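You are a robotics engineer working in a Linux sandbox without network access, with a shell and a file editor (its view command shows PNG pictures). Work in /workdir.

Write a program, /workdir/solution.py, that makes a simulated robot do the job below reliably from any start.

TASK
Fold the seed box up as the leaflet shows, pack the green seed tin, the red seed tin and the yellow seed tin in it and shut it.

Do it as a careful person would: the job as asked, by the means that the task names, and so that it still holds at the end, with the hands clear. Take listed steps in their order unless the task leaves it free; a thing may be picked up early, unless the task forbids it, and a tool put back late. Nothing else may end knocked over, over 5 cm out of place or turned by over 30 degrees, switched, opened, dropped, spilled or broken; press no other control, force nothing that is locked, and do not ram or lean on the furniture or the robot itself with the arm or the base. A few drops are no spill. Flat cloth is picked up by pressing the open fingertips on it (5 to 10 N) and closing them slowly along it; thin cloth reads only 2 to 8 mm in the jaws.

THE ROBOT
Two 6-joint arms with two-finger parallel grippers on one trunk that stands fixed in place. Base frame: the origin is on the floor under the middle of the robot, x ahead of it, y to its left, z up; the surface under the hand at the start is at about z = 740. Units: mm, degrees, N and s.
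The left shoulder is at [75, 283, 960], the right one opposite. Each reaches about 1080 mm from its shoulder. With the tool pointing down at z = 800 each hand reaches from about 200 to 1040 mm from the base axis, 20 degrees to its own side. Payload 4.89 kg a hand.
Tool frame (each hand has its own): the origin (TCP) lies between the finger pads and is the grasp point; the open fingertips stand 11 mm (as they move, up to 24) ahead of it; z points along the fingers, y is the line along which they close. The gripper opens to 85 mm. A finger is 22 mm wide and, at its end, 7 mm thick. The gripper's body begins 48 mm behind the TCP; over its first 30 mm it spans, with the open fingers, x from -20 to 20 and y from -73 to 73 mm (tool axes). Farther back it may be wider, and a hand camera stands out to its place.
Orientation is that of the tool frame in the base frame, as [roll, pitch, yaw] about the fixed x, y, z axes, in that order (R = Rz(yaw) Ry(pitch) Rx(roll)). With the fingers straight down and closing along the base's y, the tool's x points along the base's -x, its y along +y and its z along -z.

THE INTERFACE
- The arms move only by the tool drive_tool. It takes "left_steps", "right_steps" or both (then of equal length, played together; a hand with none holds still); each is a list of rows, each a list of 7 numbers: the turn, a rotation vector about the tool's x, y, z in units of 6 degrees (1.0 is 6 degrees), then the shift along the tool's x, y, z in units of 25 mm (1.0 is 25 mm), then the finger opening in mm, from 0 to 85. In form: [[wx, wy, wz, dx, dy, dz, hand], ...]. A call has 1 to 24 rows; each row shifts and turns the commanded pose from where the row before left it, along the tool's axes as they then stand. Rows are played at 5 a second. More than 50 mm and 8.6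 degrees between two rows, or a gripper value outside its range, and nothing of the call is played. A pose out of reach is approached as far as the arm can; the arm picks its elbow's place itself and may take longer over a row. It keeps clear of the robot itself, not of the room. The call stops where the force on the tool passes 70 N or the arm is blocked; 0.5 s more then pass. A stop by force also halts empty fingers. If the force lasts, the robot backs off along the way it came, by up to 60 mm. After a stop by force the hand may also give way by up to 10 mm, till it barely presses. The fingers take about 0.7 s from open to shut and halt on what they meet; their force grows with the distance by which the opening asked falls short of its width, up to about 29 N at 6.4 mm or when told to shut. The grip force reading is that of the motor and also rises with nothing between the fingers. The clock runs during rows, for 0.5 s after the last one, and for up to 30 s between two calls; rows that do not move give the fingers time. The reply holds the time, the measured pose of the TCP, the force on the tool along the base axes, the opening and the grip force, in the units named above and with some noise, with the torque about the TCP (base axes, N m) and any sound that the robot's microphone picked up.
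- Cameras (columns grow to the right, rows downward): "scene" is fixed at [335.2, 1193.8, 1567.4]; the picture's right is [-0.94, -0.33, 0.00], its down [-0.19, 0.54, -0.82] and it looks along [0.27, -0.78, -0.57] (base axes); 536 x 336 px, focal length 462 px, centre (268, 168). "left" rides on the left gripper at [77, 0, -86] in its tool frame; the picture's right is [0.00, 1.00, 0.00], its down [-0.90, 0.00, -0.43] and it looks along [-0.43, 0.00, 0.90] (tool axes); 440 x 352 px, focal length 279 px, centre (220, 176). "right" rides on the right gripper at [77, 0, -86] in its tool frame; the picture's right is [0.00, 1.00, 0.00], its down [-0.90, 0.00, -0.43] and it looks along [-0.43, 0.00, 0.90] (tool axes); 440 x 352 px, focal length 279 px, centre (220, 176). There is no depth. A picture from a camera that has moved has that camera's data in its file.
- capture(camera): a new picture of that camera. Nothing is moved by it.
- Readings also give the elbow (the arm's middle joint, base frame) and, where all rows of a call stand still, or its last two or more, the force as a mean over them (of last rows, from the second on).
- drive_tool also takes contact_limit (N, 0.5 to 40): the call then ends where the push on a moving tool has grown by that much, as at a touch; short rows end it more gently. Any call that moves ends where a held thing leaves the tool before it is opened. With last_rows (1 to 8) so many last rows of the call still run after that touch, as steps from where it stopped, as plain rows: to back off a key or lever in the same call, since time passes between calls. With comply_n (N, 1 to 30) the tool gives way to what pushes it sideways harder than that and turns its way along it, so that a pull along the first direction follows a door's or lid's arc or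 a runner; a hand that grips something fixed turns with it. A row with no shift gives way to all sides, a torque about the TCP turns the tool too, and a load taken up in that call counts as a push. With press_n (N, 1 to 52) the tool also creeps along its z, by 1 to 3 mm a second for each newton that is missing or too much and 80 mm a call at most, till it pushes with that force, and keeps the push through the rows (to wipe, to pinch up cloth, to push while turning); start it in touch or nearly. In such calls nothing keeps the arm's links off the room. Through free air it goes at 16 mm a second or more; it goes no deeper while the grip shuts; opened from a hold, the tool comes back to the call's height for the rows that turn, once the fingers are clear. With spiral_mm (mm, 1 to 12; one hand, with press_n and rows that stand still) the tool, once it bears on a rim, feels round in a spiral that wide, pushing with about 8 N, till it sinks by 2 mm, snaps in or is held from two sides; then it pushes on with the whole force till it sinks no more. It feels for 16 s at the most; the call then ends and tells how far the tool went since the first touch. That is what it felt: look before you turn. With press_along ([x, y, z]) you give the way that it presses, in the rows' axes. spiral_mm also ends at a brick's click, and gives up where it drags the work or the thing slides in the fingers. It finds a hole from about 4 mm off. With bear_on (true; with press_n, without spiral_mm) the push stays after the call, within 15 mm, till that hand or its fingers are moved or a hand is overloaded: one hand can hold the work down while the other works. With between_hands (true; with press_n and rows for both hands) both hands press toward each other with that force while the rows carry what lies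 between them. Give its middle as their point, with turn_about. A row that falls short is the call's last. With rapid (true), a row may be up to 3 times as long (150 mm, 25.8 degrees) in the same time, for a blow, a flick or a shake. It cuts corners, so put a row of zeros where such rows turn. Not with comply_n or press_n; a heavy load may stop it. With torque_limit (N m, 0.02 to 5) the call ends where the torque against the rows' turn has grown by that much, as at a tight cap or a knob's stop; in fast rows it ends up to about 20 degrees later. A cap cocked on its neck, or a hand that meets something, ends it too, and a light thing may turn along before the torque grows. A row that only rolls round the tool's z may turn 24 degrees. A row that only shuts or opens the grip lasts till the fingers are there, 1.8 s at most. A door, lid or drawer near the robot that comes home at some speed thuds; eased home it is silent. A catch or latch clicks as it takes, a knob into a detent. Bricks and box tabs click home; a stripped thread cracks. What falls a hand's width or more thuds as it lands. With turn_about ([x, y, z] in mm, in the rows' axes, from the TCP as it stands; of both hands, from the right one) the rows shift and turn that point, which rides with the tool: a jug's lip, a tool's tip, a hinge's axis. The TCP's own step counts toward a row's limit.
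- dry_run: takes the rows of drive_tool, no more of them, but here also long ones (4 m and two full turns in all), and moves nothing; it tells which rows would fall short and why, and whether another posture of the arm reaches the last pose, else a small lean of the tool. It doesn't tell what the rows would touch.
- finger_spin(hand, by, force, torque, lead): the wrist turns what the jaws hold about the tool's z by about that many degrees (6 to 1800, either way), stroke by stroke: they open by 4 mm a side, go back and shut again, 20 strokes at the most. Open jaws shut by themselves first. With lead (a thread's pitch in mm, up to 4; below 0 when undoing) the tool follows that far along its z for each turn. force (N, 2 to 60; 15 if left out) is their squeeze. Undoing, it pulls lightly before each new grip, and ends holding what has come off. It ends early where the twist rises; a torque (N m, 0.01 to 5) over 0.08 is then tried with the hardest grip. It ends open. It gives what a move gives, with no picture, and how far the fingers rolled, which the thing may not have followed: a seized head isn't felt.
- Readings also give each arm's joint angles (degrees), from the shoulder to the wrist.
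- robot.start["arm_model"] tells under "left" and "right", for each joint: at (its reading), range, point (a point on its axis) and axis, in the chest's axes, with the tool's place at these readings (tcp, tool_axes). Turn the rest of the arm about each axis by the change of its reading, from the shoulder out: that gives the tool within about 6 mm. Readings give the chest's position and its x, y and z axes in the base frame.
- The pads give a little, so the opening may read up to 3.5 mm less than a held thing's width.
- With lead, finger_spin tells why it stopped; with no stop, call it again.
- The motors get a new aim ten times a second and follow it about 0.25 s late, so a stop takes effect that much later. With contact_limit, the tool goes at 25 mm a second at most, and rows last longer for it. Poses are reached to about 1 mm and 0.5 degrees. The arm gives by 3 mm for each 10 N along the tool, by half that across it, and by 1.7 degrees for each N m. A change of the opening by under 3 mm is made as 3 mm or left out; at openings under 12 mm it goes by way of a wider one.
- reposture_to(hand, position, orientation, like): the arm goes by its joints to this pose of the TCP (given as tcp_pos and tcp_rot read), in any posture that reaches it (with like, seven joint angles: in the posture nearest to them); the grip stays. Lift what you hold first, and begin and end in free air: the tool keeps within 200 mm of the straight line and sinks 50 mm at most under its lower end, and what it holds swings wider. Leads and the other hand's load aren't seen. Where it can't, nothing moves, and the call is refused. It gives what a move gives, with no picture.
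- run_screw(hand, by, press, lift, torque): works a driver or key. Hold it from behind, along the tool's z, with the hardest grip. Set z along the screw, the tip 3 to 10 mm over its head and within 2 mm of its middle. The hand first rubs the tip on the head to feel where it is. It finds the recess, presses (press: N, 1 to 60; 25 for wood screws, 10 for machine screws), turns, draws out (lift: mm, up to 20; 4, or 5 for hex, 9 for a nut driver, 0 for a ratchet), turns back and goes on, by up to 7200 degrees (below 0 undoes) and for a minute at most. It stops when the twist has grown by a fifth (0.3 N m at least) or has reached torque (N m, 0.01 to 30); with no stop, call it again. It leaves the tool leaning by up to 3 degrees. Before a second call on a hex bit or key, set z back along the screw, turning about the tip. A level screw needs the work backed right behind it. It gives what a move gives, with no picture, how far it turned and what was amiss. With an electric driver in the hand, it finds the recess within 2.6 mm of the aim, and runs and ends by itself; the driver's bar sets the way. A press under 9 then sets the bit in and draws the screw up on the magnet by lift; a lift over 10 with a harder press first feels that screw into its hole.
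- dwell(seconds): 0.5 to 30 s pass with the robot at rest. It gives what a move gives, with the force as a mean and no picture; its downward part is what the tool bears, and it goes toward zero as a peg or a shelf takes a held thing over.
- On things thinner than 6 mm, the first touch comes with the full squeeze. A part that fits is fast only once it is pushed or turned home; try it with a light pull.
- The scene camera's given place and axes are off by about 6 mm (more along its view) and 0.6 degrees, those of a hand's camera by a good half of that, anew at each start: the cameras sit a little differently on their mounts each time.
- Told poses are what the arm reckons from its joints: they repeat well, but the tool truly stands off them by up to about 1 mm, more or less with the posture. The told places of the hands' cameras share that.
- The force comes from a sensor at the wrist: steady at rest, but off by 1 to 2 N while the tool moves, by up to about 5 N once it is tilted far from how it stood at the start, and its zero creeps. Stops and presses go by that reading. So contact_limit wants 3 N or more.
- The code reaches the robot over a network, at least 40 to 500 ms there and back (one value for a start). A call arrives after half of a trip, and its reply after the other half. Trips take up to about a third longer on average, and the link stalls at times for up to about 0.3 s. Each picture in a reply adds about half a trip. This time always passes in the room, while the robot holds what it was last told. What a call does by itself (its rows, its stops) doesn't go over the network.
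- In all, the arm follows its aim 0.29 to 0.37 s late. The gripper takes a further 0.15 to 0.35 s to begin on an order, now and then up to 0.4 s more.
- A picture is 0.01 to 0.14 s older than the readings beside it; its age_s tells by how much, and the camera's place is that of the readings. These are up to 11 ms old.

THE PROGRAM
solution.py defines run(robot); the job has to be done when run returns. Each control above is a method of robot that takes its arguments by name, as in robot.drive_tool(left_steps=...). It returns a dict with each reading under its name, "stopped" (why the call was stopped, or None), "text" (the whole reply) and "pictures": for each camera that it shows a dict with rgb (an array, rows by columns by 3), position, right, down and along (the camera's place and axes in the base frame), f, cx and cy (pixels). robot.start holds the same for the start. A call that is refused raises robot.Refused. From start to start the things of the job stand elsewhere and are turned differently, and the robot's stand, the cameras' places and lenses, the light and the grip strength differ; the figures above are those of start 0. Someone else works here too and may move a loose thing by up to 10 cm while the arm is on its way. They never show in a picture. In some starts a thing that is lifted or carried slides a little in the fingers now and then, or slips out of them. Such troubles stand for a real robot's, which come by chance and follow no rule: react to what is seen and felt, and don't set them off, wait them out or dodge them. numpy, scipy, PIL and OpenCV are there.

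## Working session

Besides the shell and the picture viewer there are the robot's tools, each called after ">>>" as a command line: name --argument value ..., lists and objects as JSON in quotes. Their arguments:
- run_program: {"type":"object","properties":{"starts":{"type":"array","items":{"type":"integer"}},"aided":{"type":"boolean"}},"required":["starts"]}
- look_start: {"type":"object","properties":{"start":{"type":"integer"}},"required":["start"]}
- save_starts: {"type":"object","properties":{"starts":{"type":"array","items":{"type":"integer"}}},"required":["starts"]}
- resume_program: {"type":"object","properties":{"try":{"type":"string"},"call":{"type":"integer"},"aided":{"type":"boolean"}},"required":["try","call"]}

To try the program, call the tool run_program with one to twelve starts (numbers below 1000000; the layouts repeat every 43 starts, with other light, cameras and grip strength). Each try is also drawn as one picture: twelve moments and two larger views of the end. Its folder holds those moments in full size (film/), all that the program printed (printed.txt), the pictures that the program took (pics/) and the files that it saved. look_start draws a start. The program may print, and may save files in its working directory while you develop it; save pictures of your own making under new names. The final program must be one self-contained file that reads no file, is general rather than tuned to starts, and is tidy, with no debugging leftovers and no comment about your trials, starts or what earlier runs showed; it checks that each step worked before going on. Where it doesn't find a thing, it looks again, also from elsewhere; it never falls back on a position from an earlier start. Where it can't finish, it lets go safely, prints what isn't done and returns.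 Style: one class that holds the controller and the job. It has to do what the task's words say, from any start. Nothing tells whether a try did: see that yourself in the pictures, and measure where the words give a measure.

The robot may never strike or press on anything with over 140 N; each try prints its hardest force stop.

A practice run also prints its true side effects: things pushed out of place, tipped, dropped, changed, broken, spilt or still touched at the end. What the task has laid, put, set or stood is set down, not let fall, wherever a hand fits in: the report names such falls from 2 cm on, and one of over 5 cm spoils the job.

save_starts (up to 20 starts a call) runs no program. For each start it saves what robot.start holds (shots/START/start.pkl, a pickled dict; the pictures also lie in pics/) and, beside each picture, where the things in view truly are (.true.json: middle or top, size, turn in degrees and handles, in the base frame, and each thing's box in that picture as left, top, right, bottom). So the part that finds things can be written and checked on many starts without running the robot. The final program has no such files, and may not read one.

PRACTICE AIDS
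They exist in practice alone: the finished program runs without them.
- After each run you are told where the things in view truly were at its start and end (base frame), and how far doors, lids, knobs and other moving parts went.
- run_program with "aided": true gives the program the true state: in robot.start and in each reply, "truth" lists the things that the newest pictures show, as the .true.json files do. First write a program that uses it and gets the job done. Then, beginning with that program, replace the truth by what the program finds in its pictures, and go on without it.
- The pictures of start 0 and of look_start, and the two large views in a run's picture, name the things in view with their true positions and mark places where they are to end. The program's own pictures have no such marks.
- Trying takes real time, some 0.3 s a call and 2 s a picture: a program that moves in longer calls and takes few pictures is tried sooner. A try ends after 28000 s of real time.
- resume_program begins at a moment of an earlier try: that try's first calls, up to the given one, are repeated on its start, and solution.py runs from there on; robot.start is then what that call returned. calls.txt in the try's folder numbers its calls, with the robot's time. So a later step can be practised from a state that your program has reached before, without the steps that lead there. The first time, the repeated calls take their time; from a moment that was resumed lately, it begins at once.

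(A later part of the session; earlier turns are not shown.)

```bash
cd /workdir; cat src/a_head.py; cat src/b_ctrl.py
```

```text
"""Folds the seed box, packs the three seed tins into it and shuts it.

Box frame: origin under the middle of the box's floor, u away from the robot, v toward the lid,
z up from the bench. Units are mm, degrees, N and s.
"""
import re
from contextlib import suppress
from types import SimpleNamespace

import cv2
import numpy as np
from scipy.optimize import least_squares
from scipy.spatial.transform import Rotation


def vec(*values):
    return np.array(values, float)


def unit(v):
    return np.asarray(v, float) / np.linalg.norm(v)


def sin(angle):
    return np.sin(np.radians(angle))


def cos(angle):
    return np.cos(np.radians(angle))


def wrap(angle, period=360):
    return (angle + period / 2) % period - period / 2


def about(axis, angle):
    return Rotation.from_rotvec(np.radians(angle) * np.asarray(axis, float)).as_matrix()


def heading(angle):
    """Direction in the box's v-z plane, counted from v toward z."""
    return vec(0, cos(angle), sin(angle))


U, V, Z = np.eye(3)


def down(lean=0, yaw=0, tilt=0):
    """Tool pointing down, turned by yaw, its wrist leant toward -v by lean and toward -u by tilt."""
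    return about(U, lean) @ about(V, -tilt) @ about(Z, yaw) @ np.diag([-1.0, 1.0, -1.0])


def other(hand):
    return "left" if hand == "right" else "right"


def mirrored(half):
    return half + [(-u, v) for u, v in reversed(half)]


def blank_panels():
    """Name: (parent, a point of its crease, direction away from the crease, outline when flat)."""
    panels = {
        "floor": (None, (0, 0), (0, 0), mirrored([(96.5, -91.6), (96.5, 91.4)])),
        "front wall": ("floor", (0, -91.6), (0, -1), mirrored([(97, -91.6), (97, -142.5)])),
        "wall top": ("front wall", (0, -142.5), (0, -1), mirrored([(95, -142.5), (95, -149.5)])),
        "inner wall": ("wall top", (0, -149.5), (0, -1), mirrored(
            [(95, -149.5), (92.3, -200.2), (72, -200.2), (70, -203.2), (37, -203.2), (35, -200.2)])),
        "back wall": ("floor", (0, 91.4), (0, 1), mirrored([(97, 91.4), (97, 142.4)])),
        "lid": ("back wall", (0, 142.4), (0, 1), mirrored([(93.5, 142.4), (93.5, 315.6)])),
        "flap": ("lid", (0, 315.6), (0, 1), mirrored([(88.5, 315.6), (76.3, 359.6)])),
    }
    side = [(96.5, -88.3), (149, -88.3), (149, 88.3), (96.5, 88.3)]
    ear = [(99.5, 88.3), (147.2, 88.3), (147.2, 127.6), (136.5, 149.3), (99.5, 149.5)]
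    wing = [(92, 146), (108.9, 154.8), (122.1, 170.5), (136, 195.2), (136, 293.6), (92, 311)]
    for flank, su in FLANKS.items():
        panels[f"{flank} side"] = ("floor", (su * 96.5, 0), (su, 0), [(su * u, v) for u, v in side])
        panels[f"{flank} wing"] = ("lid", (su * 92, 230), (su, 0), [(su * u, v) for u, v in wing])
        for end, sv in (("front", -1), ("back", 1)):
            panels[f"{flank} {end} ear"] = (
                f"{flank} side", (su * 122, sv * 88.3), (0, sv), [(su * u, sv * v) for u, v in ear])
    return panels


HANDS = ("left", "right")
FLANKS = {"near": -1, "far": 1}
PANELS = blank_panels()
CARD = 3.0
CARD_WARMTH = 0.26
EDGE_BLEED = 0.5
TIN = vec(84, 54, 19)
COLOURS = ("green", "red", "yellow")
SLOTS = {"green": (0, 48, 0), "red": (38, -27, 90), "yellow": (-38, -27, 90)}
LOCKED = {"front wall": 90, "wall top": 82, "inner wall": 98, "near side": 89.5, "far side": 89.5,
          "near front ear": 90, "far front ear": 90}
BACK_CREASE = vec(0, 91.4, CARD / 2)
SETBACK = 112
# Ways to hold the box down: the hand, its spot (u, v), lean and force, and the v that the other hand looks from.
HOLDS = {"sides": ("right", (0, -25), 30, 42, 110), "front": ("left", (0, 40), -25, 35, -130),
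         "lid": ("right", (0, 185), 30, 42, 320), "back": ("right", (30, 30), 33, 30, 260)}


class SeedBoxJob:
    """Controller for both arms, the vision that finds box and tins, and the job's steps."""

    class Failed(Exception):
        """A step could not be completed."""

    class Blocked(Failed):
        """A move was stopped by force or fell short."""

    def __init__(self, robot):
        self.robot = robot
        self.now = robot.start
        chest = np.array(robot.start["chest position"], float)
        self.shoulders = {h: chest + robot.start["arm_model"][h]["point"][0] for h in HANDS}
        self.height_errors = dict.fromkeys(HANDS, 0.0)
        self.aims = {h: (*self.measured(h), 85.0) for h in HANDS}
        self.pressing = {}
        self.hold = None
        self.mounts = {h: np.zeros(6) for h in HANDS}
        self.bench_colour = {}
        self.bench = 740.0
        self.bench_front = self.bench_end = None
        self.box = self.station = None
        self.folds = dict.fromkeys(PANELS, 0.0)
        self.tins = {}
        self.unsettled = set()
        self.packed = set()

    # ---------------------------------------------------------------- readings and arm geometry

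    def call(self, control, **arguments):
        reply = getattr(self.robot, control)(**arguments)
        self.now = {**self.now, **reply}
        return reply

    def measured(self, hand):
        turn = Rotation.from_euler("xyz", self.now[f"{hand}_tcp_rot"], degrees=True).as_matrix()
        return self.now[f"{hand}_tcp_pos"] - self.height_errors[hand] * Z, turn

    def opening(self, hand):
        return self.now[f"{hand}_grip_width"]

    @staticmethod
    def finger_spread(opening):
        return 37 - (85.4 - opening) / 2

    def tip_length(self, opening):
        """How far the fingertips stand ahead of the TCP; their links swing them forward as they shut."""
        return np.sqrt(57.5 ** 2 - self.finger_spread(opening) ** 2) - 32.6

    def arm_joints(self, hand, tcp, turn):
        """The arm's joints from the wrist inward, and how much further it could stretch."""
        side = 1 if hand == "left" else -1
        shoulder = self.shoulders[hand]
        wrist = tcp - 242 * turn[:, 2]
        dx, dy = (wrist - shoulder)[:2]
        azimuth = np.arctan2(dy, dx) + side * np.arcsin(min(1, 134 / np.hypot(dx, dy)))
        ahead, across = vec(np.cos(azimuth), np.sin(azimuth), 0), vec(-np.sin(azimuth), np.cos(azimuth), 0)
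        knuckle = wrist - 100 * unit(np.cross(turn[:, 2], across))
        out, up = (knuckle - shoulder) @ ahead, knuckle[2] - shoulder[2]
        stretch = np.hypot(out, up)
        pitch = np.arctan2(up, out) + np.arccos(min(1, (425 ** 2 + stretch ** 2 - 392 ** 2) / (850 * stretch)))
        elbow = shoulder + 425 * (np.cos(pitch) * ahead + np.sin(pitch) * Z)
        return [wrist, knuckle, knuckle + side * 127 * across, elbow], 817 - stretch

    def spare_reach(self, hand, pose):
        return self.arm_joints(hand, *pose[:2])[1]

    def robot_balls(self, hand, with_arm):
        """Balls (x, y, z, radius) that cover a gripper and, if asked, its arm."""
        def rod(start, end, radius):
            count = int(np.linalg.norm(end - start) / (0.7 * radius)) + 2
            return [np.append(point, radius) for point in np.linspace(start, end, count)]

        opening = self.opening(hand)
        tip, spread, swing = self.tip_length(opening), self.finger_spread(opening), 46 * (85 - opening) / 85
        balls = []
        for s in (1, -1):
            inner, outer = vec(0, s * (13.2 + spread), tip - 44.5), vec(0, s * (31.2 + spread), tip - 51)
            crank = vec(0, s * (30.6 + 31.7 * cos(swing - 7)), -83 + 31.7 * sin(swing - 7))
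            for x in (-7 * U, 7 * U):
                pad = x + vec(0, s * (opening / 2 + 4), tip)
                balls += rod(pad - 4 * Z, pad - 37 * Z, 5) + rod(inner + x, outer + x, 8)
                balls += rod(outer + x, crank + x, 8) + rod(inner + 2 * x, vec(0, s * 13.2, -77) + 2 * x, 7)
            balls += rod(vec(0, s * (opening / 2 + 7), tip - 11), inner, 7)
        if with_arm:
            balls += rod(-95 * Z, -200 * Z, 42) + [vec(-38, 0, -96, 26), vec(83, 0, -98, 25), vec(55, 0, -115, 15)]
        tcp, turn = self.measured(hand)
        balls = [np.append(turn @ ball[:3] + tcp, ball[3]) for ball in balls]
        if with_arm:
            joints = [tcp - 200 * turn[:, 2]] + self.arm_joints(hand, tcp, turn)[0]
            for start, end in zip(joints, joints[1:]):
                balls += rod(start, end, 52)
        return np.array(balls)

    # ---------------------------------------------------------------- moving

    def world(self, point):
        return vec(*self.box[:2], self.bench) + about(Z, self.box[2]) @ np.asarray(point, float)

    def local(self, point):
        return about(Z, -self.box[2]) @ (point - self.world((0, 0, 0)))

    def base_pose(self, point, turn, opening=0, touch=(0, 0), span=None):
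        """Tool pose that puts the spot touch (tool x, y) of the fingertips, opened to span, on a point."""
        tip = vec(*touch, self.tip_length(opening if span is None else span))
        return point - turn @ tip, turn, opening

    def pose(self, point, turn, opening=0, touch=(0, 0), span=None):
        """Like base_pose, with point and turn given in the box frame."""
        return self.base_pose(self.world(point), about(Z, self.box[2]) @ turn, opening, touch, span)

    def fingertip(self, hand, touch=(0, 0)):
        tcp, turn = self.measured(hand)
        return self.local(tcp + turn @ vec(*touch, self.tip_length(self.opening(hand))))

    def shifted(self, hand, shift, opening=None):
        tcp, turn, aimed = self.aims[hand]
        return tcp + shift, turn, aimed if opening is None else opening

    def anchor(self, hand):
        """Takes the measured pose for the commanded one, as holds in free air and after a stop."""
        self.aims[hand] = (*self.measured(hand), self.aims[hand][2])

    def interpolate(self, paths, step):
        """Splits the hands' paths into equally many poses, each within one row of the one before."""
        previous, poses = dict(self.aims), {hand: [] for hand in paths}
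        for goals in zip(*paths.values()):
            turns = [Rotation.from_matrix(previous[h][1].T @ g[1]).as_rotvec(True) for h, g in zip(paths, goals)]
            count = int(np.ceil(max(1, *(np.linalg.norm(t) / 8 for t in turns), *(
                np.linalg.norm(g[0] - previous[h][0]) / step for h, g in zip(paths, goals))) - 1e-6))
            for hand, goal, turn in zip(paths, goals, turns):
                tcp, start, _ = previous[hand]
                poses[hand] += [(tcp + (goal[0] - tcp) * k / count, start @ about(turn, k / count), goal[2])
                                for k in range(1, count + 1)]
                previous[hand] = goal
        return poses

    def rows(self, hand, poses):
        rows = []
        for tcp, turn, opening in poses:
            from_tcp, from_turn, _ = self.aims[hand]
            rows.append([*(Rotation.from_matrix(from_turn.T @ turn).as_rotvec(True) / 6).tolist(),
                         *(from_turn.T @ (tcp - from_tcp) / 25).tolist(), float(opening)])
            self.aims[hand] = (tcp, turn, opening)
        return rows

    def drive(self, paths, step=40, carrying=False, **options):
        """Plays the hands' paths together. Tells whether they ran out, not ended by a touch or a slip."""
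        poses = self.interpolate(paths, step)
        while any(poses.values()):
            steps = {f"{hand}_steps": self.rows(hand, path[:24]) for hand, path in poses.items()}
            reply = self.call("drive_tool", **steps, **options)
            stop = reply["stopped"] or ""
            if not stop and "as far as the arm can" not in reply["text"]:
                poses = {hand: path[24:] for hand, path in poses.items()}
                continue
            row = re.search(r"stopped in row (\d+)", reply["text"])
            done = int(row.group(1)) if row else 1
            for hand, path in poses.items():
                self.aims[hand] = (*self.measured(hand), path[min(done, len(path)) - 1][2])
            if "left the tool" in stop and not carrying:
                poses = self.interpolate({hand: path[done - 1:] for hand, path in poses.items()}, step)
            elif "left the tool" in stop or (stop and "contact_limit" in options):
                return False
            else:
                if stop:
                    self.pressing.clear()
                    for hand in HANDS:
                        self.anchor(hand)
                raise self.Blocked(stop or "a pose was out of reach")
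        return True

    def go(self, hand, *path, **options):
        return self.drive({hand: path}, **options)

    def travel(self, hand, goal, height=85):
        """Up to a safe height, across and down to a pose in free air."""
        def raised(pose):
            tip = pose[0] + pose[1][:, 2] * self.tip_length(pose[2])
            return pose[0] + Z * max(0, self.bench + height - tip[2]), *pose[1:]

        if hand == "left" and self.folds["back wall"] > 15:
            height = 270
        self.release(hand)
        path = []
        for pose in (raised(self.aims[hand]), raised(goal), goal):
            last = path[-1] if path else self.aims[hand]
            if np.linalg.norm(pose[0] - last[0]) > 1 or abs(pose[1] - last[1]).max() > 0.01 or pose[2] != last[2]:
                path.append(pose)
        if path:
            self.go(hand, *path, goal)
            self.anchor(hand)

    def press(self, hand, path, force, direction, **options):
        """Follows a path while pushing along a direction of the base frame with that force."""
        along = self.aims[hand][1].T @ direction
        self.go(hand, *path, press_n=force, press_along=along.tolist(), **options)
        load = max(0, -direction @ self.now[f"{hand}_contact_force"])
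        give = load * (0.28 + 0.25 * abs(direction[2]))
        creep = (self.measured(hand)[0] - self.aims[hand][0]) @ direction + give
        self.aims[hand] = self.shifted(hand, direction * creep)
        return load

    def downward(self, hand):
        """The way to press so that the arm, which gives outward as it gives upward, pushes straight down."""
        outward = unit((self.aims[hand][0] - self.shoulders[hand]) * (1, 1, 0))
        return -unit(Z + 0.2 * outward)

    def bear_down(self, hand, force, rows=6):
        """Presses down from just above a surface, and keeps pressing until the hand is released."""
        direction = self.downward(hand)
        load = self.press(hand, [self.shifted(hand, 2 * direction)] * rows, force, direction, bear_on=True)
        self.pressing[hand] = direction * (0.6 * force + 8)
        return load > 0.6 * force

    def release(self, hand):
        if hand in self.pressing:
            back = -self.pressing.pop(hand)
            self.go(hand, self.shifted(hand, back), self.shifted(hand, back + 6 * Z), step=8)
            self.anchor(hand)
```

```bash
cd /workdir; cat src/d_job.py
```

```text
    def note_tins(self, view):
        """Updates the tins that this picture shows in full, or shows for the first time."""
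        for colour in COLOURS:
            tin = self.find_tin(view, colour)
            if tin and (tin.whole or colour not in self.tins):
                self.tins[colour] = tin

    @property
    def locked(self):
        """Whether the inner wall holds the front wall and the sides upright."""
        return all(self.folds[name] == angle for name, angle in LOCKED.items())

    def locate(self, views, turns=range(-32, 33, 4), reach=130, unsure=()):
        """Updates the box's pose and its loose folds from pictures; tells whether they showed it well enough."""
        hinges = {name: 12 if name in unsure else 4 for name, angle in self.folds.items()
                  if (angle > 8 or name in unsure) and not (self.locked and name in LOCKED)}
        fits = [self.fit_box(views, start, hinges) for start in (self.box, self.search_box(views, turns, reach))]
        scores = [sum(self.agreement(view, fit.box, fit.folds) for view in views) for fit in fits]
        moved = np.linalg.norm((fits[1].box - self.box) * (1, 1, 2)) > 10
        fit = fits[1] if scores[1] > scores[0] + 300 and (moved or not fits[0].good) else fits[0]
        if fit.good:
            self.box, self.folds = fit.box, fit.folds
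        return fit.good

    def lookout(self, v, height=225, u=-40):
        return self.pose((u, v, height), down(), 85)

    def look(self, hand, v, options=({},)):
        """Finds the box anew, folded as in the likeliest of the options, if need be from other viewpoints."""
        outward = 1 if hand == "left" else -1
        for further, height, u in ((0, 225, -40), (20, 300, -70), (60, 260, 10)):
            self.travel(hand, self.lookout(v + outward * further, height, u))
            view = self.snap(hand)
            self.note_tins(view)
            option = self.likeliest(view, options)
            self.folds.update(option)
            if self.locate([view], unsure=option):
                return view
        raise self.Failed("the box can't be made out")

    def look_on(self, options=({},)):
        """Looks with the hand that isn't holding the box."""
        holder, *_, v = HOLDS[self.hold]
        return self.look(other(holder), v, options)

    def measure(self, hinge, expected):
        """Reads a hinge's angle from the box's outline; where that doesn't tell, it is taken as expected."""
        angles = sorted(range(0, 121, 15), key=lambda angle: abs(angle - expected))
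        self.look_on([{hinge: angle} for angle in [expected] + angles])
        return self.folds[hinge]

    # ---------------------------------------------------------------- setting the work out

    def survey(self):
        """Finds the bench, the blank and the tins from above, and picks the place to work at."""
        for x, y, z in ((540, 250, 1100), (620, 330, 1120), (500, 170, 1060)):
            self.drive({hand: [(vec(x, side * y, z), down(), 85)] * 2 for hand, side in zip(HANDS, (1, -1))})
            views = [self.snap(hand) for hand in HANDS]
            if not self.find_bench(views):
                continue
            for view in views:
                self.note_tins(view)
            self.box = vec(self.bench_front + 190, 150, 0)
            self.box = self.search_box(views, range(-180, 180, 4), 300)
            if self.locate(views[:1], range(-4, 5, 2), 20) and len(self.tins) == len(COLOURS):
                break
        else:
            raise self.Failed("the bench, the blank or a tin was not found")
        x = self.bench_front + SETBACK
        y = next(y for y in range(260, -200, -5) if self.spare_reach(
            "right", self.base_pose(vec(x, y + 48, self.bench + 70), down())) > 24)
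        self.station = vec(x, y, 0)

    def drag_box(self):
        """Drags the box toward the work place under a fingertip, which slips; the right camera watches."""
        watch = vec(self.station[0] - 30, min(self.box[1], self.station[1]) - 230, self.bench + 280)
        self.travel("right", self.base_pose(watch, down(18), 85))
        self.travel("left", self.pose((0, 40, 62), down()))
        if not self.land("left", self.pose((0, 40, CARD + 5), down()), 12, leeway=5 + TIN[2] * len(self.packed)):
            return
        leeway = (85, 85) if self.folds["near side"] < 15 else (50, 30)
        for _ in range(6):
            if not self.locate([self.snap("right")], range(-16, 17, 4)):
                return
            way = (self.station - self.box)[:2]
            if (abs(way) < (3, 6)).all() or (abs(self.fingertip("left")[:2] - (0, 40)) > leeway).any():
                return
            way[1] *= way[0] > -40
            stroke = 1.3 * way * min(1, 1.3 * min(leeway) / np.linalg.norm(way))
            stroke[0] = max(stroke[0], self.bench_front + 25 - self.measured("left")[0][0])
            self.press("left", [self.shifted("left", vec(*stroke, 0))] * 2, 12, -Z, step=12)
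            self.box = self.box + 0.6 * vec(*stroke, 0)

    def turn_box(self):
        """Pushes one end of the blank away from the robot, so that it swings round its other half."""
        angle = -np.clip(self.box[2], -16, 30)
        spot, pivot = (vec(-132, 255, 0), vec(0, -60, 0)) if angle < 0 else (vec(-92.5, -180, 0), vec(0, 180, 0))
        self.travel("right", self.base_pose(vec(self.station[0], -280, self.bench + 230), down(), 85))
        self.travel("left", self.pose(spot + vec(-14, 0, 12), down(), touch=(-11, 0)))
        if self.go("left", self.pose(spot - 12 * U, down(), touch=(-11, 0)), step=4, contact_limit=6):
            turns = [about(Z, a) for a in np.linspace(0, angle, 6)]
            self.go("left", *(self.pose(pivot + t @ (spot - pivot), t @ down(), touch=(-11, 0)) for t in turns), step=8)
            self.box = vec(*self.world(pivot - turns[-1] @ pivot)[:2], self.box[2] + angle)
            self.go("left", self.shifted("left", -8 * U))

    def bring_box(self, slack):
        """Brings the box to the work place, square to the bench as long as its ends lie flat."""
        for _ in range(10):
            off = abs(self.box - self.station) / (6, 12, 2)
            askew = off[2] > slack and self.folds["front wall"] < 15
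            if off[:2].max() <= slack and not askew:
                return
            self.clear_tins()
            if askew and off[:2].max() < 4:
                self.turn_box()
            else:
                self.drag_box()
            self.look("left", 110)
        raise self.Failed("the box could not be brought within reach of both hands")

    def feel_height(self, hand):
        """Presses on the blank to learn by how much the hand's told height is off."""
        self.travel(hand, self.pose((0, 0, 30), down()))
        if self.land(hand, self.pose((0, 0, CARD + 5), down()), 12):
            self.height_errors[hand] += np.clip(self.fingertip(hand)[2] - CARD / 2, -2.5, 2.5)

    def calibrate(self):
        """Finds how each camera sits on its mount, from four views of the flat blank."""
        tours = {"left": [((0, 10, 130), down(-15, 70)), ((0, 300, 175), down(yaw=-90)), ((-40, 100, 240), down())],
                 "right": [((-20, 20, 130), down(20, -70)), ((-50, 30, 230), down()), ((0, -110, 175), down(yaw=90))]}
        self.bring_box(2.5)
        views = []
        for hand in reversed(HANDS):
            self.travel(other(hand), self.lookout(340 if hand == "right" else -170))
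            views.append(self.snap(other(hand)))
            self.feel_height(hand)
            for point, turn in tours[hand]:
                self.travel(hand, self.pose(point, turn, 85))
                views.append(self.snap(hand))
        alone = [self.fit_box([view], self.search_box([view], [0], 24), reaches=(12, 8, 6)) for view in views]
        fit = self.fit_box(views, self.box, mounts=HANDS, reaches=(16, 8, 4, 3), traces=[t for f in alone for t in f.traces])
        if fit.share < 0.85:
            self.look("left", 110)
            return False
        self.box, self.mounts = fit.box, fit.mounts
        return True

    def set_out(self):
        self.repeat("the cameras' views of the blank don't agree", self.calibrate)
        self.bring_box(1)

    # ---------------------------------------------------------------- sliding tins

    @staticmethod
    def gap(one, two):
        """Clear distance between rectangles (middle, turn, half sizes); the first may have many middles."""
        gaps = []
        for angle in (one[1], one[1] + 90, two[1], two[1] + 90):
            extent = sum(r[2][0] * abs(cos(angle - r[1])) + r[2][1] * abs(sin(angle - r[1])) for r in (one, two))
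            gaps.append(abs((one[0] - two[0]) @ vec(cos(angle), sin(angle))) - extent)
        return np.max(gaps, axis=0)

    def wall_gap(self, rectangle):
        """Clear distance between a rectangle inside the box and its walls."""
        middles, turn, half = rectangle
        spots = (middles - self.box[:2]) @ about(Z, self.box[2])[:2, :2]
        room = vec(95, 86.5) - abs(about(Z, turn - self.box[2])[:2, :2]) @ half
        return (room - abs(spots - (0, 3))).min(axis=-1)

    @staticmethod
    def patch(box, v, half):
        return box[:2] + v * vec(-sin(box[2]), cos(box[2])), box[2], half

    def footprint(self, box):
        if self.locked:
            return self.patch(box, 130, (100, 225))
        return self.patch(box, 77, (148, 280))

    def work_area(self):
        """What has to be free of tins: the blank's way to the work place and the fingers' room there."""
        way = [self.footprint(self.box + share * (self.station - self.box)) for share in (0.25, 0.5, 0.75, 1)]
        if self.locked:
            return way
        return way + [self.patch(self.station, -220, (25, 25)), self.patch(self.station, -45, (185, 95))]

    def in_box(self, tin):
        return self.locked and self.wall_gap((tin.at, 0, vec(0, 0))) > 0

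    def box_gap(self, tin, spots, half):
        """Clear distance from the box's walls of a rectangle, turned like the tin and on its side of them."""
        rectangle = (spots, tin.turn, vec(*half))
        return self.wall_gap(rectangle) if self.in_box(tin) else self.gap(rectangle, self.footprint(self.box))

    def neighbours(self, tin):
        return [(t.at, t.turn, TIN[:2] / 2) for t in self.tins.values() if t.colour != tin.colour]

    def graspable(self, tin, spots):
        """Whether the tin, lying at these spots, is in reach and leaves room for the open fingers."""
        fingers, hand = ((12, 41), (12, 44)) if self.in_box(tin) else ((15, 52), (40, 70))
        near = np.linalg.norm(spots - self.shoulders["right"][:2], axis=-1) < 895
        near &= spots[..., 0] < self.bench_front + 290
        for thing in self.neighbours(tin):
            near &= self.gap((spots, tin.turn, fingers), thing) > 0
        return near & (self.box_gap(tin, spots, hand) > 0)

    def free_spot(self, tin, keep_off, to_grasp):
        """The nearest fit spot that the tin can be slid to in a straight line, with that spot's cost."""
        if self.in_box(tin):
            spots = self.box[:2] + np.mgrid[-60:61:4, -60:61:4].reshape(2, -1).T
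        else:
            spots = np.mgrid[self.bench_front + 55:self.bench_front + 450:12, self.bench_end + 55:150:12].reshape(2, -1).T
            spots = spots[(spots[:, 0] < self.bench_front + 270) | (spots <= tin.at + 1).all(axis=1)]
        way = tin.at + (spots - tin.at) * np.linspace(0, 1, 12)[:, None, None]
        cost = np.linalg.norm(spots - tin.at, axis=1) + (1000 if to_grasp else 40) * ~self.graspable(tin, spots)
        passed = [self.gap((way, tin.turn, TIN[:2] / 2), thing) for thing in self.neighbours(tin)]
        for gaps in passed + [self.box_gap(tin, way, TIN[:2] / 2)]:
            cost += 30 * (np.minimum(gaps[0], 10) - gaps.min(axis=0)).clip(0) + 6 * (30 - gaps[-1]).clip(0)
        for thing in keep_off:
            cost += 60 * (22 - self.gap((spots, tin.turn, TIN[:2] / 2), thing)).clip(0)
        return spots[cost.argmin()], cost.min()

    def reach_over(self, spot, height):
        """The shut right hand over a spot, tilted to reach far and to stay clear of what stands behind."""
        dx, dy = spot - self.shoulders["right"][:2]
        far = max((np.hypot(dx, dy) - 800) / 4.5, (spot[0] - self.bench_front - 200) / 5)
        turn = about(Z, min(25, np.degrees(np.arctan2(dy, dx)))) @ down(tilt=np.clip(far, 0, 45))
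        return self.base_pose(vec(*spot, self.bench + TIN[2]) - turn[:, 2] * height, turn)

    def search_tin(self, colour):
        """Looks over the bench for a tin that is not where it was."""
        for x, y in ((70, self.box[1] - 90), (60, -180), (130, -60), (30, -300), (160, -260)):
            self.travel("right", self.base_pose(vec(self.bench_front + x, y, self.bench + 290), down(tilt=10), 85))
            tin = self.find_tin(self.snap("right"), colour)
            if tin:
                self.tins[colour] = tin
                return
        raise self.Failed(f"the {colour} tin was not found")

    def look_at_tin(self, colour, viewpoint):
        """Looks at a tin from close by. Returns it if it lies about where it was thought to."""
        known = self.tins[colour]
        self.travel("right", (*viewpoint[:2], 85))
        view = self.snap("right")
        self.note_tins(view)
        tin = self.find_tin(view, colour)
        if tin is None:
            self.search_tin(colour)
            return None
        self.tins[colour] = tin
        return tin if np.linalg.norm(tin.at - known.at) < (40 if tin.whole else 12) else None

    def slide_tin(self, colour, keep_off=(), to_grasp=False):
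        """Slides a tin under a fingertip to a better spot, which also lays it flat if it leans on something."""
        tin = self.look_at_tin(colour, self.reach_over(self.tins[colour].at, 90))
        if tin is None:
            return
        spot = self.free_spot(tin, keep_off, to_grasp)[0]
        self.travel("right", self.reach_over(tin.at, 60 if colour in self.unsettled else 30), height=0)
        if self.land("right", self.reach_over(tin.at, 5), 8, leeway=60):
            self.press("right", [self.shifted("right", vec(*(spot - tin.at), 0))] * 3, 8, -Z, step=12)
            tin.at = spot
            if self.fingertip("right")[2] < TIN[2] + 2 * CARD:
                self.unsettled.discard(colour)
        self.look_at_tin(colour, self.reach_over(tin.at, 90))

    def clear_tins(self):
        """Slides away the tins that lie in the work area, the one with the easiest way first."""
        for _ in range(9):
            area = self.work_area()
            in_way = [t for t in self.tins.values() if not self.in_box(t)
                      and min(self.gap((t.at, t.turn, TIN[:2] / 2), a) for a in area) < 5]
            if not in_way:
                return
            self.slide_tin(min(in_way, key=lambda t: self.free_spot(t, area, False)[1]).colour, area)
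        raise self.Failed("a tin stays in the way")

    # ---------------------------------------------------------------- holding the box
< truncated lines 279-423 >
...ts free edge and creases it, so that a finger can get under it."""
        touch = (-11, 0)
        self.pin("front")
        self.clear_tins()
        if self.catch_edge("right", vec(0, -199.3, 0), -V, down(yaw=90), touch, 12):
            rise = np.cumsum([0.5, 0.7, 1, 1, 1.5, 1.5] + [2] * 8)
            self.press("right", [self.shifted("right", z * Z) for z in rise], 12, about(Z, self.box[2]) @ V)
            self.go("right", *(self.pose((0, v, z), down(lean, 90), touch=touch)
                               for v, z, lean in ((-186, 27, 4), (-180, 34, 8), (-168, 44, 12), (-150, 51, 15))), step=4)
            for angles, inner, step in (((30, 50, 70, 85, 95), 50, 5), ((80, 60, 40, 20), 30, 15)):
                self.go("right", *(self.pose(self.on_inner_wall(a, 20, inner), down(15, 90), touch=touch)
                                   for a in angles), step=step)
            self.go("right", self.shifted("right", about(Z, self.box[2]) @ vec(0, -25, 10)))
        self.look_on([{"front wall": wall, "wall top": bend, "inner wall": bend}
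                      for wall, bend in ((45, 16), (25, 12), (0, 12), (0, 0))])
        return self.folds["front wall"] > 28

    def roll_inner_wall(self):
        """Pushes the front wall up, rolls the inner wall over the ears and pinches it into its slots."""
        def astride(z, opening, front=-94.5):
            return self.pose((0, front + max(opening, 12) / 2, z), down(), opening, span=max(opening, 12))

        def pushing(point, lean, opening):
            return self.pose(point, down(lean), opening, (0, opening / 2))

        self.pin("front")
        self.travel("right", pushing((0, -200, 70), 20, 44), height=130)
        self.go("right", *(pushing(self.on_inner_wall(a, 20, 40) - 5 * V, 20, 44) for a in (20, 35, 50, 65, 80, 90)), step=8)
        self.go("right", *(pushing((0, v, z), lean, w) for v, z, lean, w in (
            (-58, 66, 20, 40), (-58, 54, 20, 39), (-58, 42, 14, 38), (-58, 30, 7, 37))), step=4)
        self.go("right", *(astride(z, w) for z, w in ((18, 36), (5, 34), (5, 34))), step=4)
        for front in (-96, -101):
            self.go("right", *(astride(5, w, front) for w in (27, 27, 19, 19, 0, 0, 0)))
            if self.opening("right") < 13:
                break
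        self.go("right", *[astride(5, 0)] * 3)
        locked = 7 < self.opening("right") < 13
        self.go("right", *[self.pose((0, -86, 12), down(), 40)] * 3, self.pose((0, -86, 95), down(), 40))
        sprung = {"front wall": 50, "wall top": 30, "inner wall": 30}
        self.look_on([LOCKED, sprung] if locked else [sprung, LOCKED])
        return self.locked

    def seat_tabs(self):
        self.pin("front")
        self.travel("right", self.pose((0, -87.5, 70), down()))
        seated = self.land("right", self.pose((0, -87.5, 61), down()), 28) and self.fingertip("right")[2] < 56
        self.release("right")
        return seated

    def fold_front(self):
        self.repeat("the front wall doesn't rise", self.raise_front_wall)
        self.repeat("the inner wall doesn't lock", self.roll_inner_wall)
        self.repeat("the tabs don't go home", self.seat_tabs)

    def fold_wing(self, flank):
        """Folds a wing flat onto the lid and holds it there, after which it stands about square."""
        name = f"{flank} wing"
        self.pin("lid")
        arc = self.swing("left", name, 240, 40, 32, 165, down(-20))
        if arc:
            self.bear_down("left", 15, rows=8 if flank == "near" else 16)
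            self.back_off("left", arc, 165, 90)
            self.folds[name] = 94
        return self.measure(name, self.folds[name]) > 80

    def fold_flap(self):
        """Creases the flap only to square: its spring against the inner wall is what keeps the lid shut."""
        self.pin("lid")
        arc = self.swing("left", "flap", 0, 42.4, 32, 96, down(yaw=-90))
        if arc:
            self.back_off("left", arc, 96, 40)
            self.folds["flap"] = 47
        return self.measure("flap", self.folds["flap"]) > 30

    def fold_lid_flaps(self):
        for flank in FLANKS:
            self.repeat(f"the {flank} wing doesn't stay folded", self.fold_wing, flank)
        self.repeat("the flap doesn't stay creased", self.fold_flap)

    def lift_lid(self):
        """Takes the lid by its near wing and swings it up with the back wall, then lets it sink back."""
        def swung(angle, opening=0):
            turn = about(U, angle)
            return self.pose(BACK_CREASE + turn @ (vec(-91.5, 235, 12) - BACK_CREASE), turn @ down(-40, -90), opening)

        self.pin("back")
        self.travel("left", swung(0, 40))
        self.go("left", *[swung(0)] * 3)
        raised = 1.5 < self.opening("left") < 6
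        if raised:
            self.go("left", *(swung(a) for a in np.linspace(6, 90, 15)))
            self.call("dwell", seconds=3)
            raised = self.opening("left") > 1.5
            self.go("left", *(swung(a) for a in np.linspace(83, 42, 7)))
        self.go("left", *[self.shifted("left", 0, 40)] * 3)
        self.go("left", self.shifted("left", -80 * self.aims["left"][1][:, 2]))
        self.folds["back wall"] = 35 * raised
        return self.measure("back wall", 35 * raised) > 22

    def fold_back_wall(self):
        self.repeat("the back wall doesn't rise", self.lift_lid)
        self.travel("left", self.pose((0, 370, 270), down(-30)))

    # ---------------------------------------------------------------- packing

    def tin_pose(self, spot, turn, height, opening):
        return self.base_pose(vec(*spot, self.bench + height), down(yaw=wrap(turn - 45, 180) + 45), opening, span=TIN[1])

    def lies_packed(self, tin):
        """Whether the tin lies on the floor, beside the other tins and out of the way of the wings and flap."""
        outline = (tin.at, tin.turn, TIN[:2] / 2)
        return self.wall_gap(outline) > 5 and all(self.gap(outline, thing) > -5 for thing in self.neighbours(tin))

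    def take_tin(self, colour):
        """Looks at a tin from just above it and grips it across its width. Tells whether it is held."""
        tin = self.look_at_tin(colour, self.tin_pose(self.tins[colour].at, self.tins[colour].turn, 90, 85))
        if tin is None or not self.graspable(tin, tin.at):
            return False
        opening, floor, above = (66, CARD, 62) if self.in_box(tin) else (78, 0, 30)
        if tin.whole:
            self.go("right", self.tin_pose(tin.at, tin.turn, above, opening))
            if self.go("right", self.tin_pose(tin.at, tin.turn, floor + 5, opening), step=8, contact_limit=6):
                self.go("right", *[self.shifted("right", 0, 0)] * 3)
                if abs(self.opening("right") - TIN[1]) < 5:
                    return True
            self.go("right", *[self.shifted("right", 0, opening)] * 3)
        self.unsettled.add(colour)
        return False

    def set_down(self, floor):
        """Lowers the held tin onto a floor of that height. Tells whether it got there."""
        drop = self.fingertip("right")[2] - floor - 3
        self.go("right", self.shifted("right", -drop * Z), step=5, carrying=True, contact_limit=6)
        return self.fingertip("right")[2] < floor + 20

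    def holds_tin(self):
        return self.aims["right"][2] == 0 and self.opening("right") > TIN[1] - 10

    def carry_tin(self, colour):
        """Carries the held tin low over the bench, lifts it over the wall and sets it down in its place."""
        tin, (u, v, turn) = self.tins[colour], SLOTS[colour]
        slot, turn = self.world((u, v, 0))[:2], self.box[2] + turn
        line = np.linspace(tin.at, slot, 40)
        clear = np.cumprod(self.box_gap(tin, line, (55, 70)) > 0).sum()
        way = [self.tin_pose(spot, tin.turn, z, 0) for spot, z in (
            (tin.at, 34), (line[max(0, clear - 1)], 34), (line[max(0, clear - 1)], 70))]
        arrived = self.go("right", *way, self.tin_pose(slot, turn, 70, 0), carrying=True) and self.set_down(CARD)
        if not arrived and self.holds_tin():
            self.go("right", self.tin_pose(slot, turn, 70, 0), *reversed(way), carrying=True)
            self.set_down(0)
        tin.at, tin.turn = self.measured("right")[0][:2], turn if arrived else tin.turn
        if not self.holds_tin():
            self.unsettled.add(colour)
        elif arrived:
            self.packed.add(colour)
        self.go("right", *[self.shifted("right", 0, 63)] * 3)
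        self.go("right", self.shifted("right", (85 - self.fingertip("right")[2]) * Z))

    def pack_next(self):
        """Does the next thing that the packing needs. Tells whether all tins then lie in the box."""
        colour = min(set(COLOURS) - self.packed, key=COLOURS.index)
        tin = self.tins[colour]
        self.bring_box(3)
        if colour in self.unsettled or not self.graspable(tin, tin.at):
            self.slide_tin(colour, to_grasp=True)
        elif self.take_tin(colour):
            self.carry_tin(colour)
            view = self.look("right", -50)
            seen = [self.find_tin(view, colour) for colour in self.packed]
            self.packed = {tin.colour for tin in seen if tin and self.lies_packed(tin)}
        return len(self.packed) == len(COLOURS)

    def pack(self):
        self.look("right", -50)
        self.repeat("not all tins lie in the box", self.pack_next, tries=30)

    # ---------------------------------------------------------------- shutting

    @staticmethod
    def on_lid(wall, lid, radius):
        """A point on the lid's outer face, radius from its crease, given the back wall's and lid's angles."""
        return BACK_CREASE + 51 * heading(wall) + radius * heading(wall + lid) + 1.5 * heading(wall + lid - 90)

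    def on_flap(self, lid, flap):
        return self.on_lid(90, lid, 173.2) - 1.5 * heading(lid) + 25 * heading(90 + lid + flap) + 1.5 * heading(lid + flap)

    def span_lid(self, lid, play=0):
        """The open left hand with one finger on the lid and the other behind the back wall."""
        spot = self.on_lid(90, lid, 72)
        lean = -np.degrees(np.arccos(min(0.97, (92.9 + play - spot[1]) / 79)))
        return self.pose(spot, down(lean), 79, (0, -39.5))

    def lower_lid(self):
        """The left hand pushes the lid up and over from behind while the right holds the front wall."""
        self.travel("right", self.pose((0, -87.5, 75), down(42), touch=(0, -6.5)))
        if not self.land("right", self.pose((0, -87.5, 57), down(42), touch=(0, -6.5)), 20):
            return False
        behind = [self.pose(self.on_lid(*spot), down(-55), touch=(0, -7)) for spot in (
            (18, 0, 190), (20, 0, 79), (35, 0, 79), (50, 0, 79), (65, 0, 79), (80, 3, 79), (90, 8, 79), (91, 30, 79))]
        self.travel("left", self.pose((0, 370, 190), down(-35)))
        self.go("left", *behind[:2])
        self.go("left", *behind[2:], step=12)
        self.go("left", *(self.pose(self.on_lid(91, 30, 79), down(-55), w, (0, -7 - w / 2))
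                          for w in (15, 30, 45, 60, 79, 79)))
        self.go("left", *(self.span_lid(*spot) for spot in ((40, 4), (46, 3), (52, 2), (58, 2))), step=5)
        self.release("right")
        self.go("right", self.pose((0, -115, 80), down(42), touch=(0, 6.5)), self.pushing((0, -150, 100)))
        self.anchor("right")
        self.go("left", *(self.span_lid(lid, 0.5) for lid in (64, 70, 73)), step=5)
        return True

    def pushing(self, point):
        return self.pose(point, down(33), touch=(0, 6.5))

    def tuck_flap(self):
        """The right fingertip bends the flap past square and leads it down behind the front wall."""
        self.go("right", *(self.pushing(self.on_flap(70, flap)) for flap in (30, 45, 60, 75)), step=8)
        self.go("right", *(self.pushing(self.on_flap(70, flap) + 5 * V) for flap in (90, 100, 108)), step=4)
        bent = ((72, 107), (75, 106), (78, 104))
        self.drive({"left": [self.span_lid(lid + 3) for lid, _ in bent],
                    "right": [self.pushing(self.on_flap(*angles) + 5 * V) for angles in bent]}, step=4)
        self.drive({"left": [self.span_lid(lid) for lid in (83, 85, 87)],
                    "right": [self.pushing((0, v, 63.5)) for v in (-76, -77, -78)]}, step=2)
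        self.go("right", self.pushing((0, -84, 64)), self.pushing((0, -115, 80)))
        self.go("left", *(self.span_lid(lid) for lid in (89, 92)), step=2)

    def look_at_lid(self):
        """Tells whether the lid lies shut."""
        states = [{"back wall": wall, "lid": lid, "flap": flap} for wall, lid, flap in (
            (89, 91, 88), (87, 82, 90), (76, 57, 55), (62, 40, 52), (50, 20, 48), (35, 0, 48))]
        self.look("right", -90, sorted(states, key=lambda state: abs(state["lid"] - self.folds["lid"])))
        return self.folds["lid"] > 86

    def shut_lid(self):
        self.bring_box(3)
        if self.lower_lid():
            self.tuck_flap()
            self.travel("right", self.pose((0, -62, 85), down(33), touch=(0, -6.5)))
            self.go("right", self.pose((0, -62, 51), down(33), touch=(0, -6.5)), step=4, contact_limit=12)
            back = about(Z, self.box[2]) @ V
            self.go("left", *[self.shifted("left", 4 * back + Z, 85)] * 3, self.shifted("left", 30 * back + 90 * Z, 85))
            self.travel("left", self.pose((0, 370, 270), down(-30)))
            self.folds["lid"] = 91
        self.travel("right", self.pose((0, -170, 110), down(20)))
        return self.look_at_lid()

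    def shut(self):
        self.repeat("the lid doesn't stay shut", self.shut_lid)

    # ---------------------------------------------------------------- the job

    def let_go(self):
        """Sets down a tin that is held and takes both hands off the work."""
        if self.holds_tin():
            self.set_down(0)
        for hand in HANDS:
            self.release(hand)
            self.go(hand, *[self.shifted(hand, 0, min(85, self.opening(hand) + 10))] * 3)
            self.go(hand, self.shifted(hand, -70 * self.aims[hand][1][:, 2]))

    def run(self):
        steps = [("finding the things", self.survey), ("setting the blank out", self.set_out),
                 ("folding the sides", self.fold_sides), ("folding the ears", self.fold_ears),
                 ("folding the front wall", self.fold_front), ("folding the lid's wings and flap", self.fold_lid_flaps),
                 ("raising the back wall", self.fold_back_wall), ("packing the tins", self.pack),
                 ("shutting the lid", self.shut)]
        for index, (_, step) in enumerate(steps):
            try:
                step()
            except (self.Failed, self.robot.Refused) as error:
                print(f"Stopped: {error}. Not done: {', '.join(name for name, _ in steps[index:])}.")
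                with suppress(self.Failed, self.robot.Refused):
                    self.let_go()
                return
        print("The box is folded, packed and shut.")


def run(robot):
    SeedBoxJob(robot).run()
```

```bash
cd /workdir; sed -n 276,428p src/d_job.py
```

```text
        raise self.Failed("a tin stays in the way")

    # ---------------------------------------------------------------- holding the box

    def land(self, hand, above, force, leeway=5):
        """Lowers a hand gently to a pose just above a surface and bears down. Tells whether it was there."""
        if not self.go(hand, above, step=8, contact_limit=6):
            if self.measured(hand)[0][2] > above[0][2] + leeway:
                return False
        return self.bear_down(hand, force) and self.measured(hand)[0][2] > above[0][2] - 14

    def pin(self, hold):
        """Pins the box down with one hand, unless it is held so already; the other sees where it then lies."""
        hand, spot, lean, force, look_from = HOLDS[hold]
        if self.hold == hold and hand in self.pressing:
            return
        self.hold = hold
        for _ in range(4):
            self.bring_box(3)
            self.travel(other(hand), self.lookout(look_from))
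            self.travel(hand, self.pose((*spot, 60), down(lean)))
            before = self.box
            landed = self.land(hand, self.pose((*spot, CARD + 5), down(lean)), force)
            self.look_on()
            if landed and np.linalg.norm(self.box[:2] - before[:2]) < 12:
                return
            self.travel(hand, self.pose((*spot, 90), down(lean)))
        raise self.Failed("the box could not be held down")

    def repeat(self, what, action, *arguments, tries=4):
        """Runs an action, which tells whether it worked, until it does."""
        for _ in range(tries):
            try:
                if action(*arguments):
                    return
            except self.Blocked:
                self.let_go()
        raise self.Failed(what)

    # ---------------------------------------------------------------- folding

    def catch_edge(self, hand, edge, outward, turn, touch, force):
        """Sets a fingertip down beside a flat panel and pushes on its edge. Tells whether it met it."""
        self.travel(hand, self.pose(edge + 10 * outward + 10 * Z, turn, touch=touch))
        self.go(hand, self.pose(edge + 8 * outward - Z, turn, touch=touch), step=6)
        inward = about(Z, self.box[2]) @ -outward
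        for push in (6, force):
            load = self.press(hand, [self.aims[hand]] * 6, push, inward)
        if load > 0.5 * force and abs((self.fingertip(hand, touch) - edge) @ outward) < 12:
            return True
        self.go(hand, self.shifted(hand, -15 * inward), self.shifted(hand, 20 * Z - 15 * inward))
        return False

    def swing(self, hand, name, along, length, radius, peak, turn):
        """Lifts a panel by the friction on its edge and swings it about its crease to the peak angle.

        Returns the poses on that arc by angle, or None if the edge was missed."""
        _, crease, outward, _ = PANELS[name]
        outward = vec(*outward, 0)
        pivot = vec(*crease, 0) * abs(outward) + along * abs(np.cross(outward, Z))
        touch = (-11 * np.sign(turn[:, 0] @ outward), -5 * np.sign(np.round(turn[2, 1], 1)))

        def arc(angle, beyond=0):
            face = outward * (radius * cos(angle) + 1.5 * sin(angle)) + Z * (radius * sin(angle) - 1.5 * cos(angle))
            return self.pose(pivot + 1.5 * Z + face + beyond * outward, turn, touch=touch)

        if self.folds[name] < 15:
            if not self.catch_edge(hand, pivot + length * outward, outward, turn, touch, 20):
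                return None
            out = about(Z, self.box[2]) @ outward
            rise = [self.shifted(hand, length * (out * (cos(a) - 1) + Z * sin(a))) for a in np.linspace(3, 39, 13)]
            self.press(hand, rise, 20, -out * cos(12) - Z * sin(12))
        else:
            self.travel(hand, arc(8, 25))
            self.go(hand, *(arc(a) for a in (8, 25, 40)), step=8)
        self.go(hand, *(arc(a) for a in np.linspace(58, peak, int(peak / 13))))
        for _ in range(2):
            self.go(hand, self.shifted(hand, arc(peak)[0] - self.measured(hand)[0]))
        return arc

    def back_off(self, hand, arc, peak, rest):
        self.release(hand)
        self.go(hand, *(arc(a) for a in np.linspace(peak, rest - 15, 5)[1:]), arc(rest - 15, 15))

    def fold_side(self, flank):
        """Folds a side far over and holds it there; unless it then stands about square, its ear jams the inner wall."""
        name = f"{flank} side"
        self.pin("sides")
        arc = self.swing("left", name, 25, 51, 38, 150, down(-20))
        if arc:
            self.bear_down("left", 20, rows=24)
            self.call("dwell", seconds=3)
            self.back_off("left", arc, 150, 88)
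            self.folds[name] = 88
        return self.measure(name, self.folds[name]) > 78

    def fold_sides(self):
        for flank in FLANKS:
            self.repeat(f"the {flank} side doesn't stay up", self.fold_side, flank)

    def sweep_ear(self, hand, su, sv):
        """Sweeps an ear inward so far that it springs back to a little short of square."""
        turn = down(-20 * sv, tilt=10 * (su > 0 > sv))
        self.travel(hand, self.pose((su * 142, sv * 122, 12), turn))
        self.go(hand, *(self.pose((su * (96.5 - 42 * sin(a)), sv * (88.3 + 42 * cos(a)), 12), turn)
                        for a in (*np.linspace(-35, 128, 12), 100, 72, 45)))

    def fold_back_ear(self, flank):
        """Sweeps a back ear inward and pinches it flat on its side, so that it stays clear of the back wall."""
        su, name, turn = FLANKS[flank], f"{flank} back ear", down(-20, -90)

        def sweep(angle, opening=0):
            point = vec(su * (98 - 40 * sin(angle)), 88.3 + 40 * cos(angle), 10)
            return self.pose(point + su * U * (opening / 2 + 3) * (opening > 0), turn, opening)

        def astride(opening, outer):
            return self.pose((su * (outer - opening / 2), 55, 10), turn, opening)

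        self.pin("sides")
        self.sweep_ear("left", su, 1)
        self.folds[name] = 70
        self.travel("left", sweep(35))
        self.go("left", *(sweep(60, w) for w in (0, 20, 35, 50, 65, 65)), *(sweep(a, 65) for a in np.linspace(70, 135, 7)))
        self.go("left", *(astride(w, 101) for w in (40, 30, 20, 12)), *[astride(0, 94)] * 14)
        pinched = 7 < self.opening("left") < 14
        self.go("left", *(astride(w, 104) for w in (25, 40, 40)), self.pose((su * 84, 75, 70), turn, 40))
        return self.measure(name, 97 if pinched else 70) > 82

    def fold_front_ear(self, flank):
        self.pin("front")
        self.clear_tins()
        self.sweep_ear("right", FLANKS[flank], -1)
        return self.measure(f"{flank} front ear", 73) > 45

    def fold_ears(self):
        for end, action in (("back", self.fold_back_ear), ("front", self.fold_front_ear)):
            for flank in FLANKS:
                self.repeat(f"the {flank} {end} ear doesn't stay folded", action, flank)

    @staticmethod
    def on_inner_wall(wall, top, inner):
        """A point on the inner wall's outer face, given the angles of the front wall's three creases."""
        last = wall + top + inner
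        spot = 51 * heading(wall) + 7 * heading(wall + top) + 35 * heading(last) + 1.5 * heading(last - 90)
        return vec(0, -91.6 - spot[1], 1.5 + spot[2])

    def raise_front_wall(self):
        """Lifts the front wall by its free edge and creases it, so that a finger can get under it."""
        touch = (-11, 0)
        self.pin("front")
        self.clear_tins()
        if self.catch_edge("right", vec(0, -199.3, 0), -V, down(yaw=90), touch, 12):
            rise = np.cumsum([0.5, 0.7, 1, 1, 1.5, 1.5] + [2] * 8)
```

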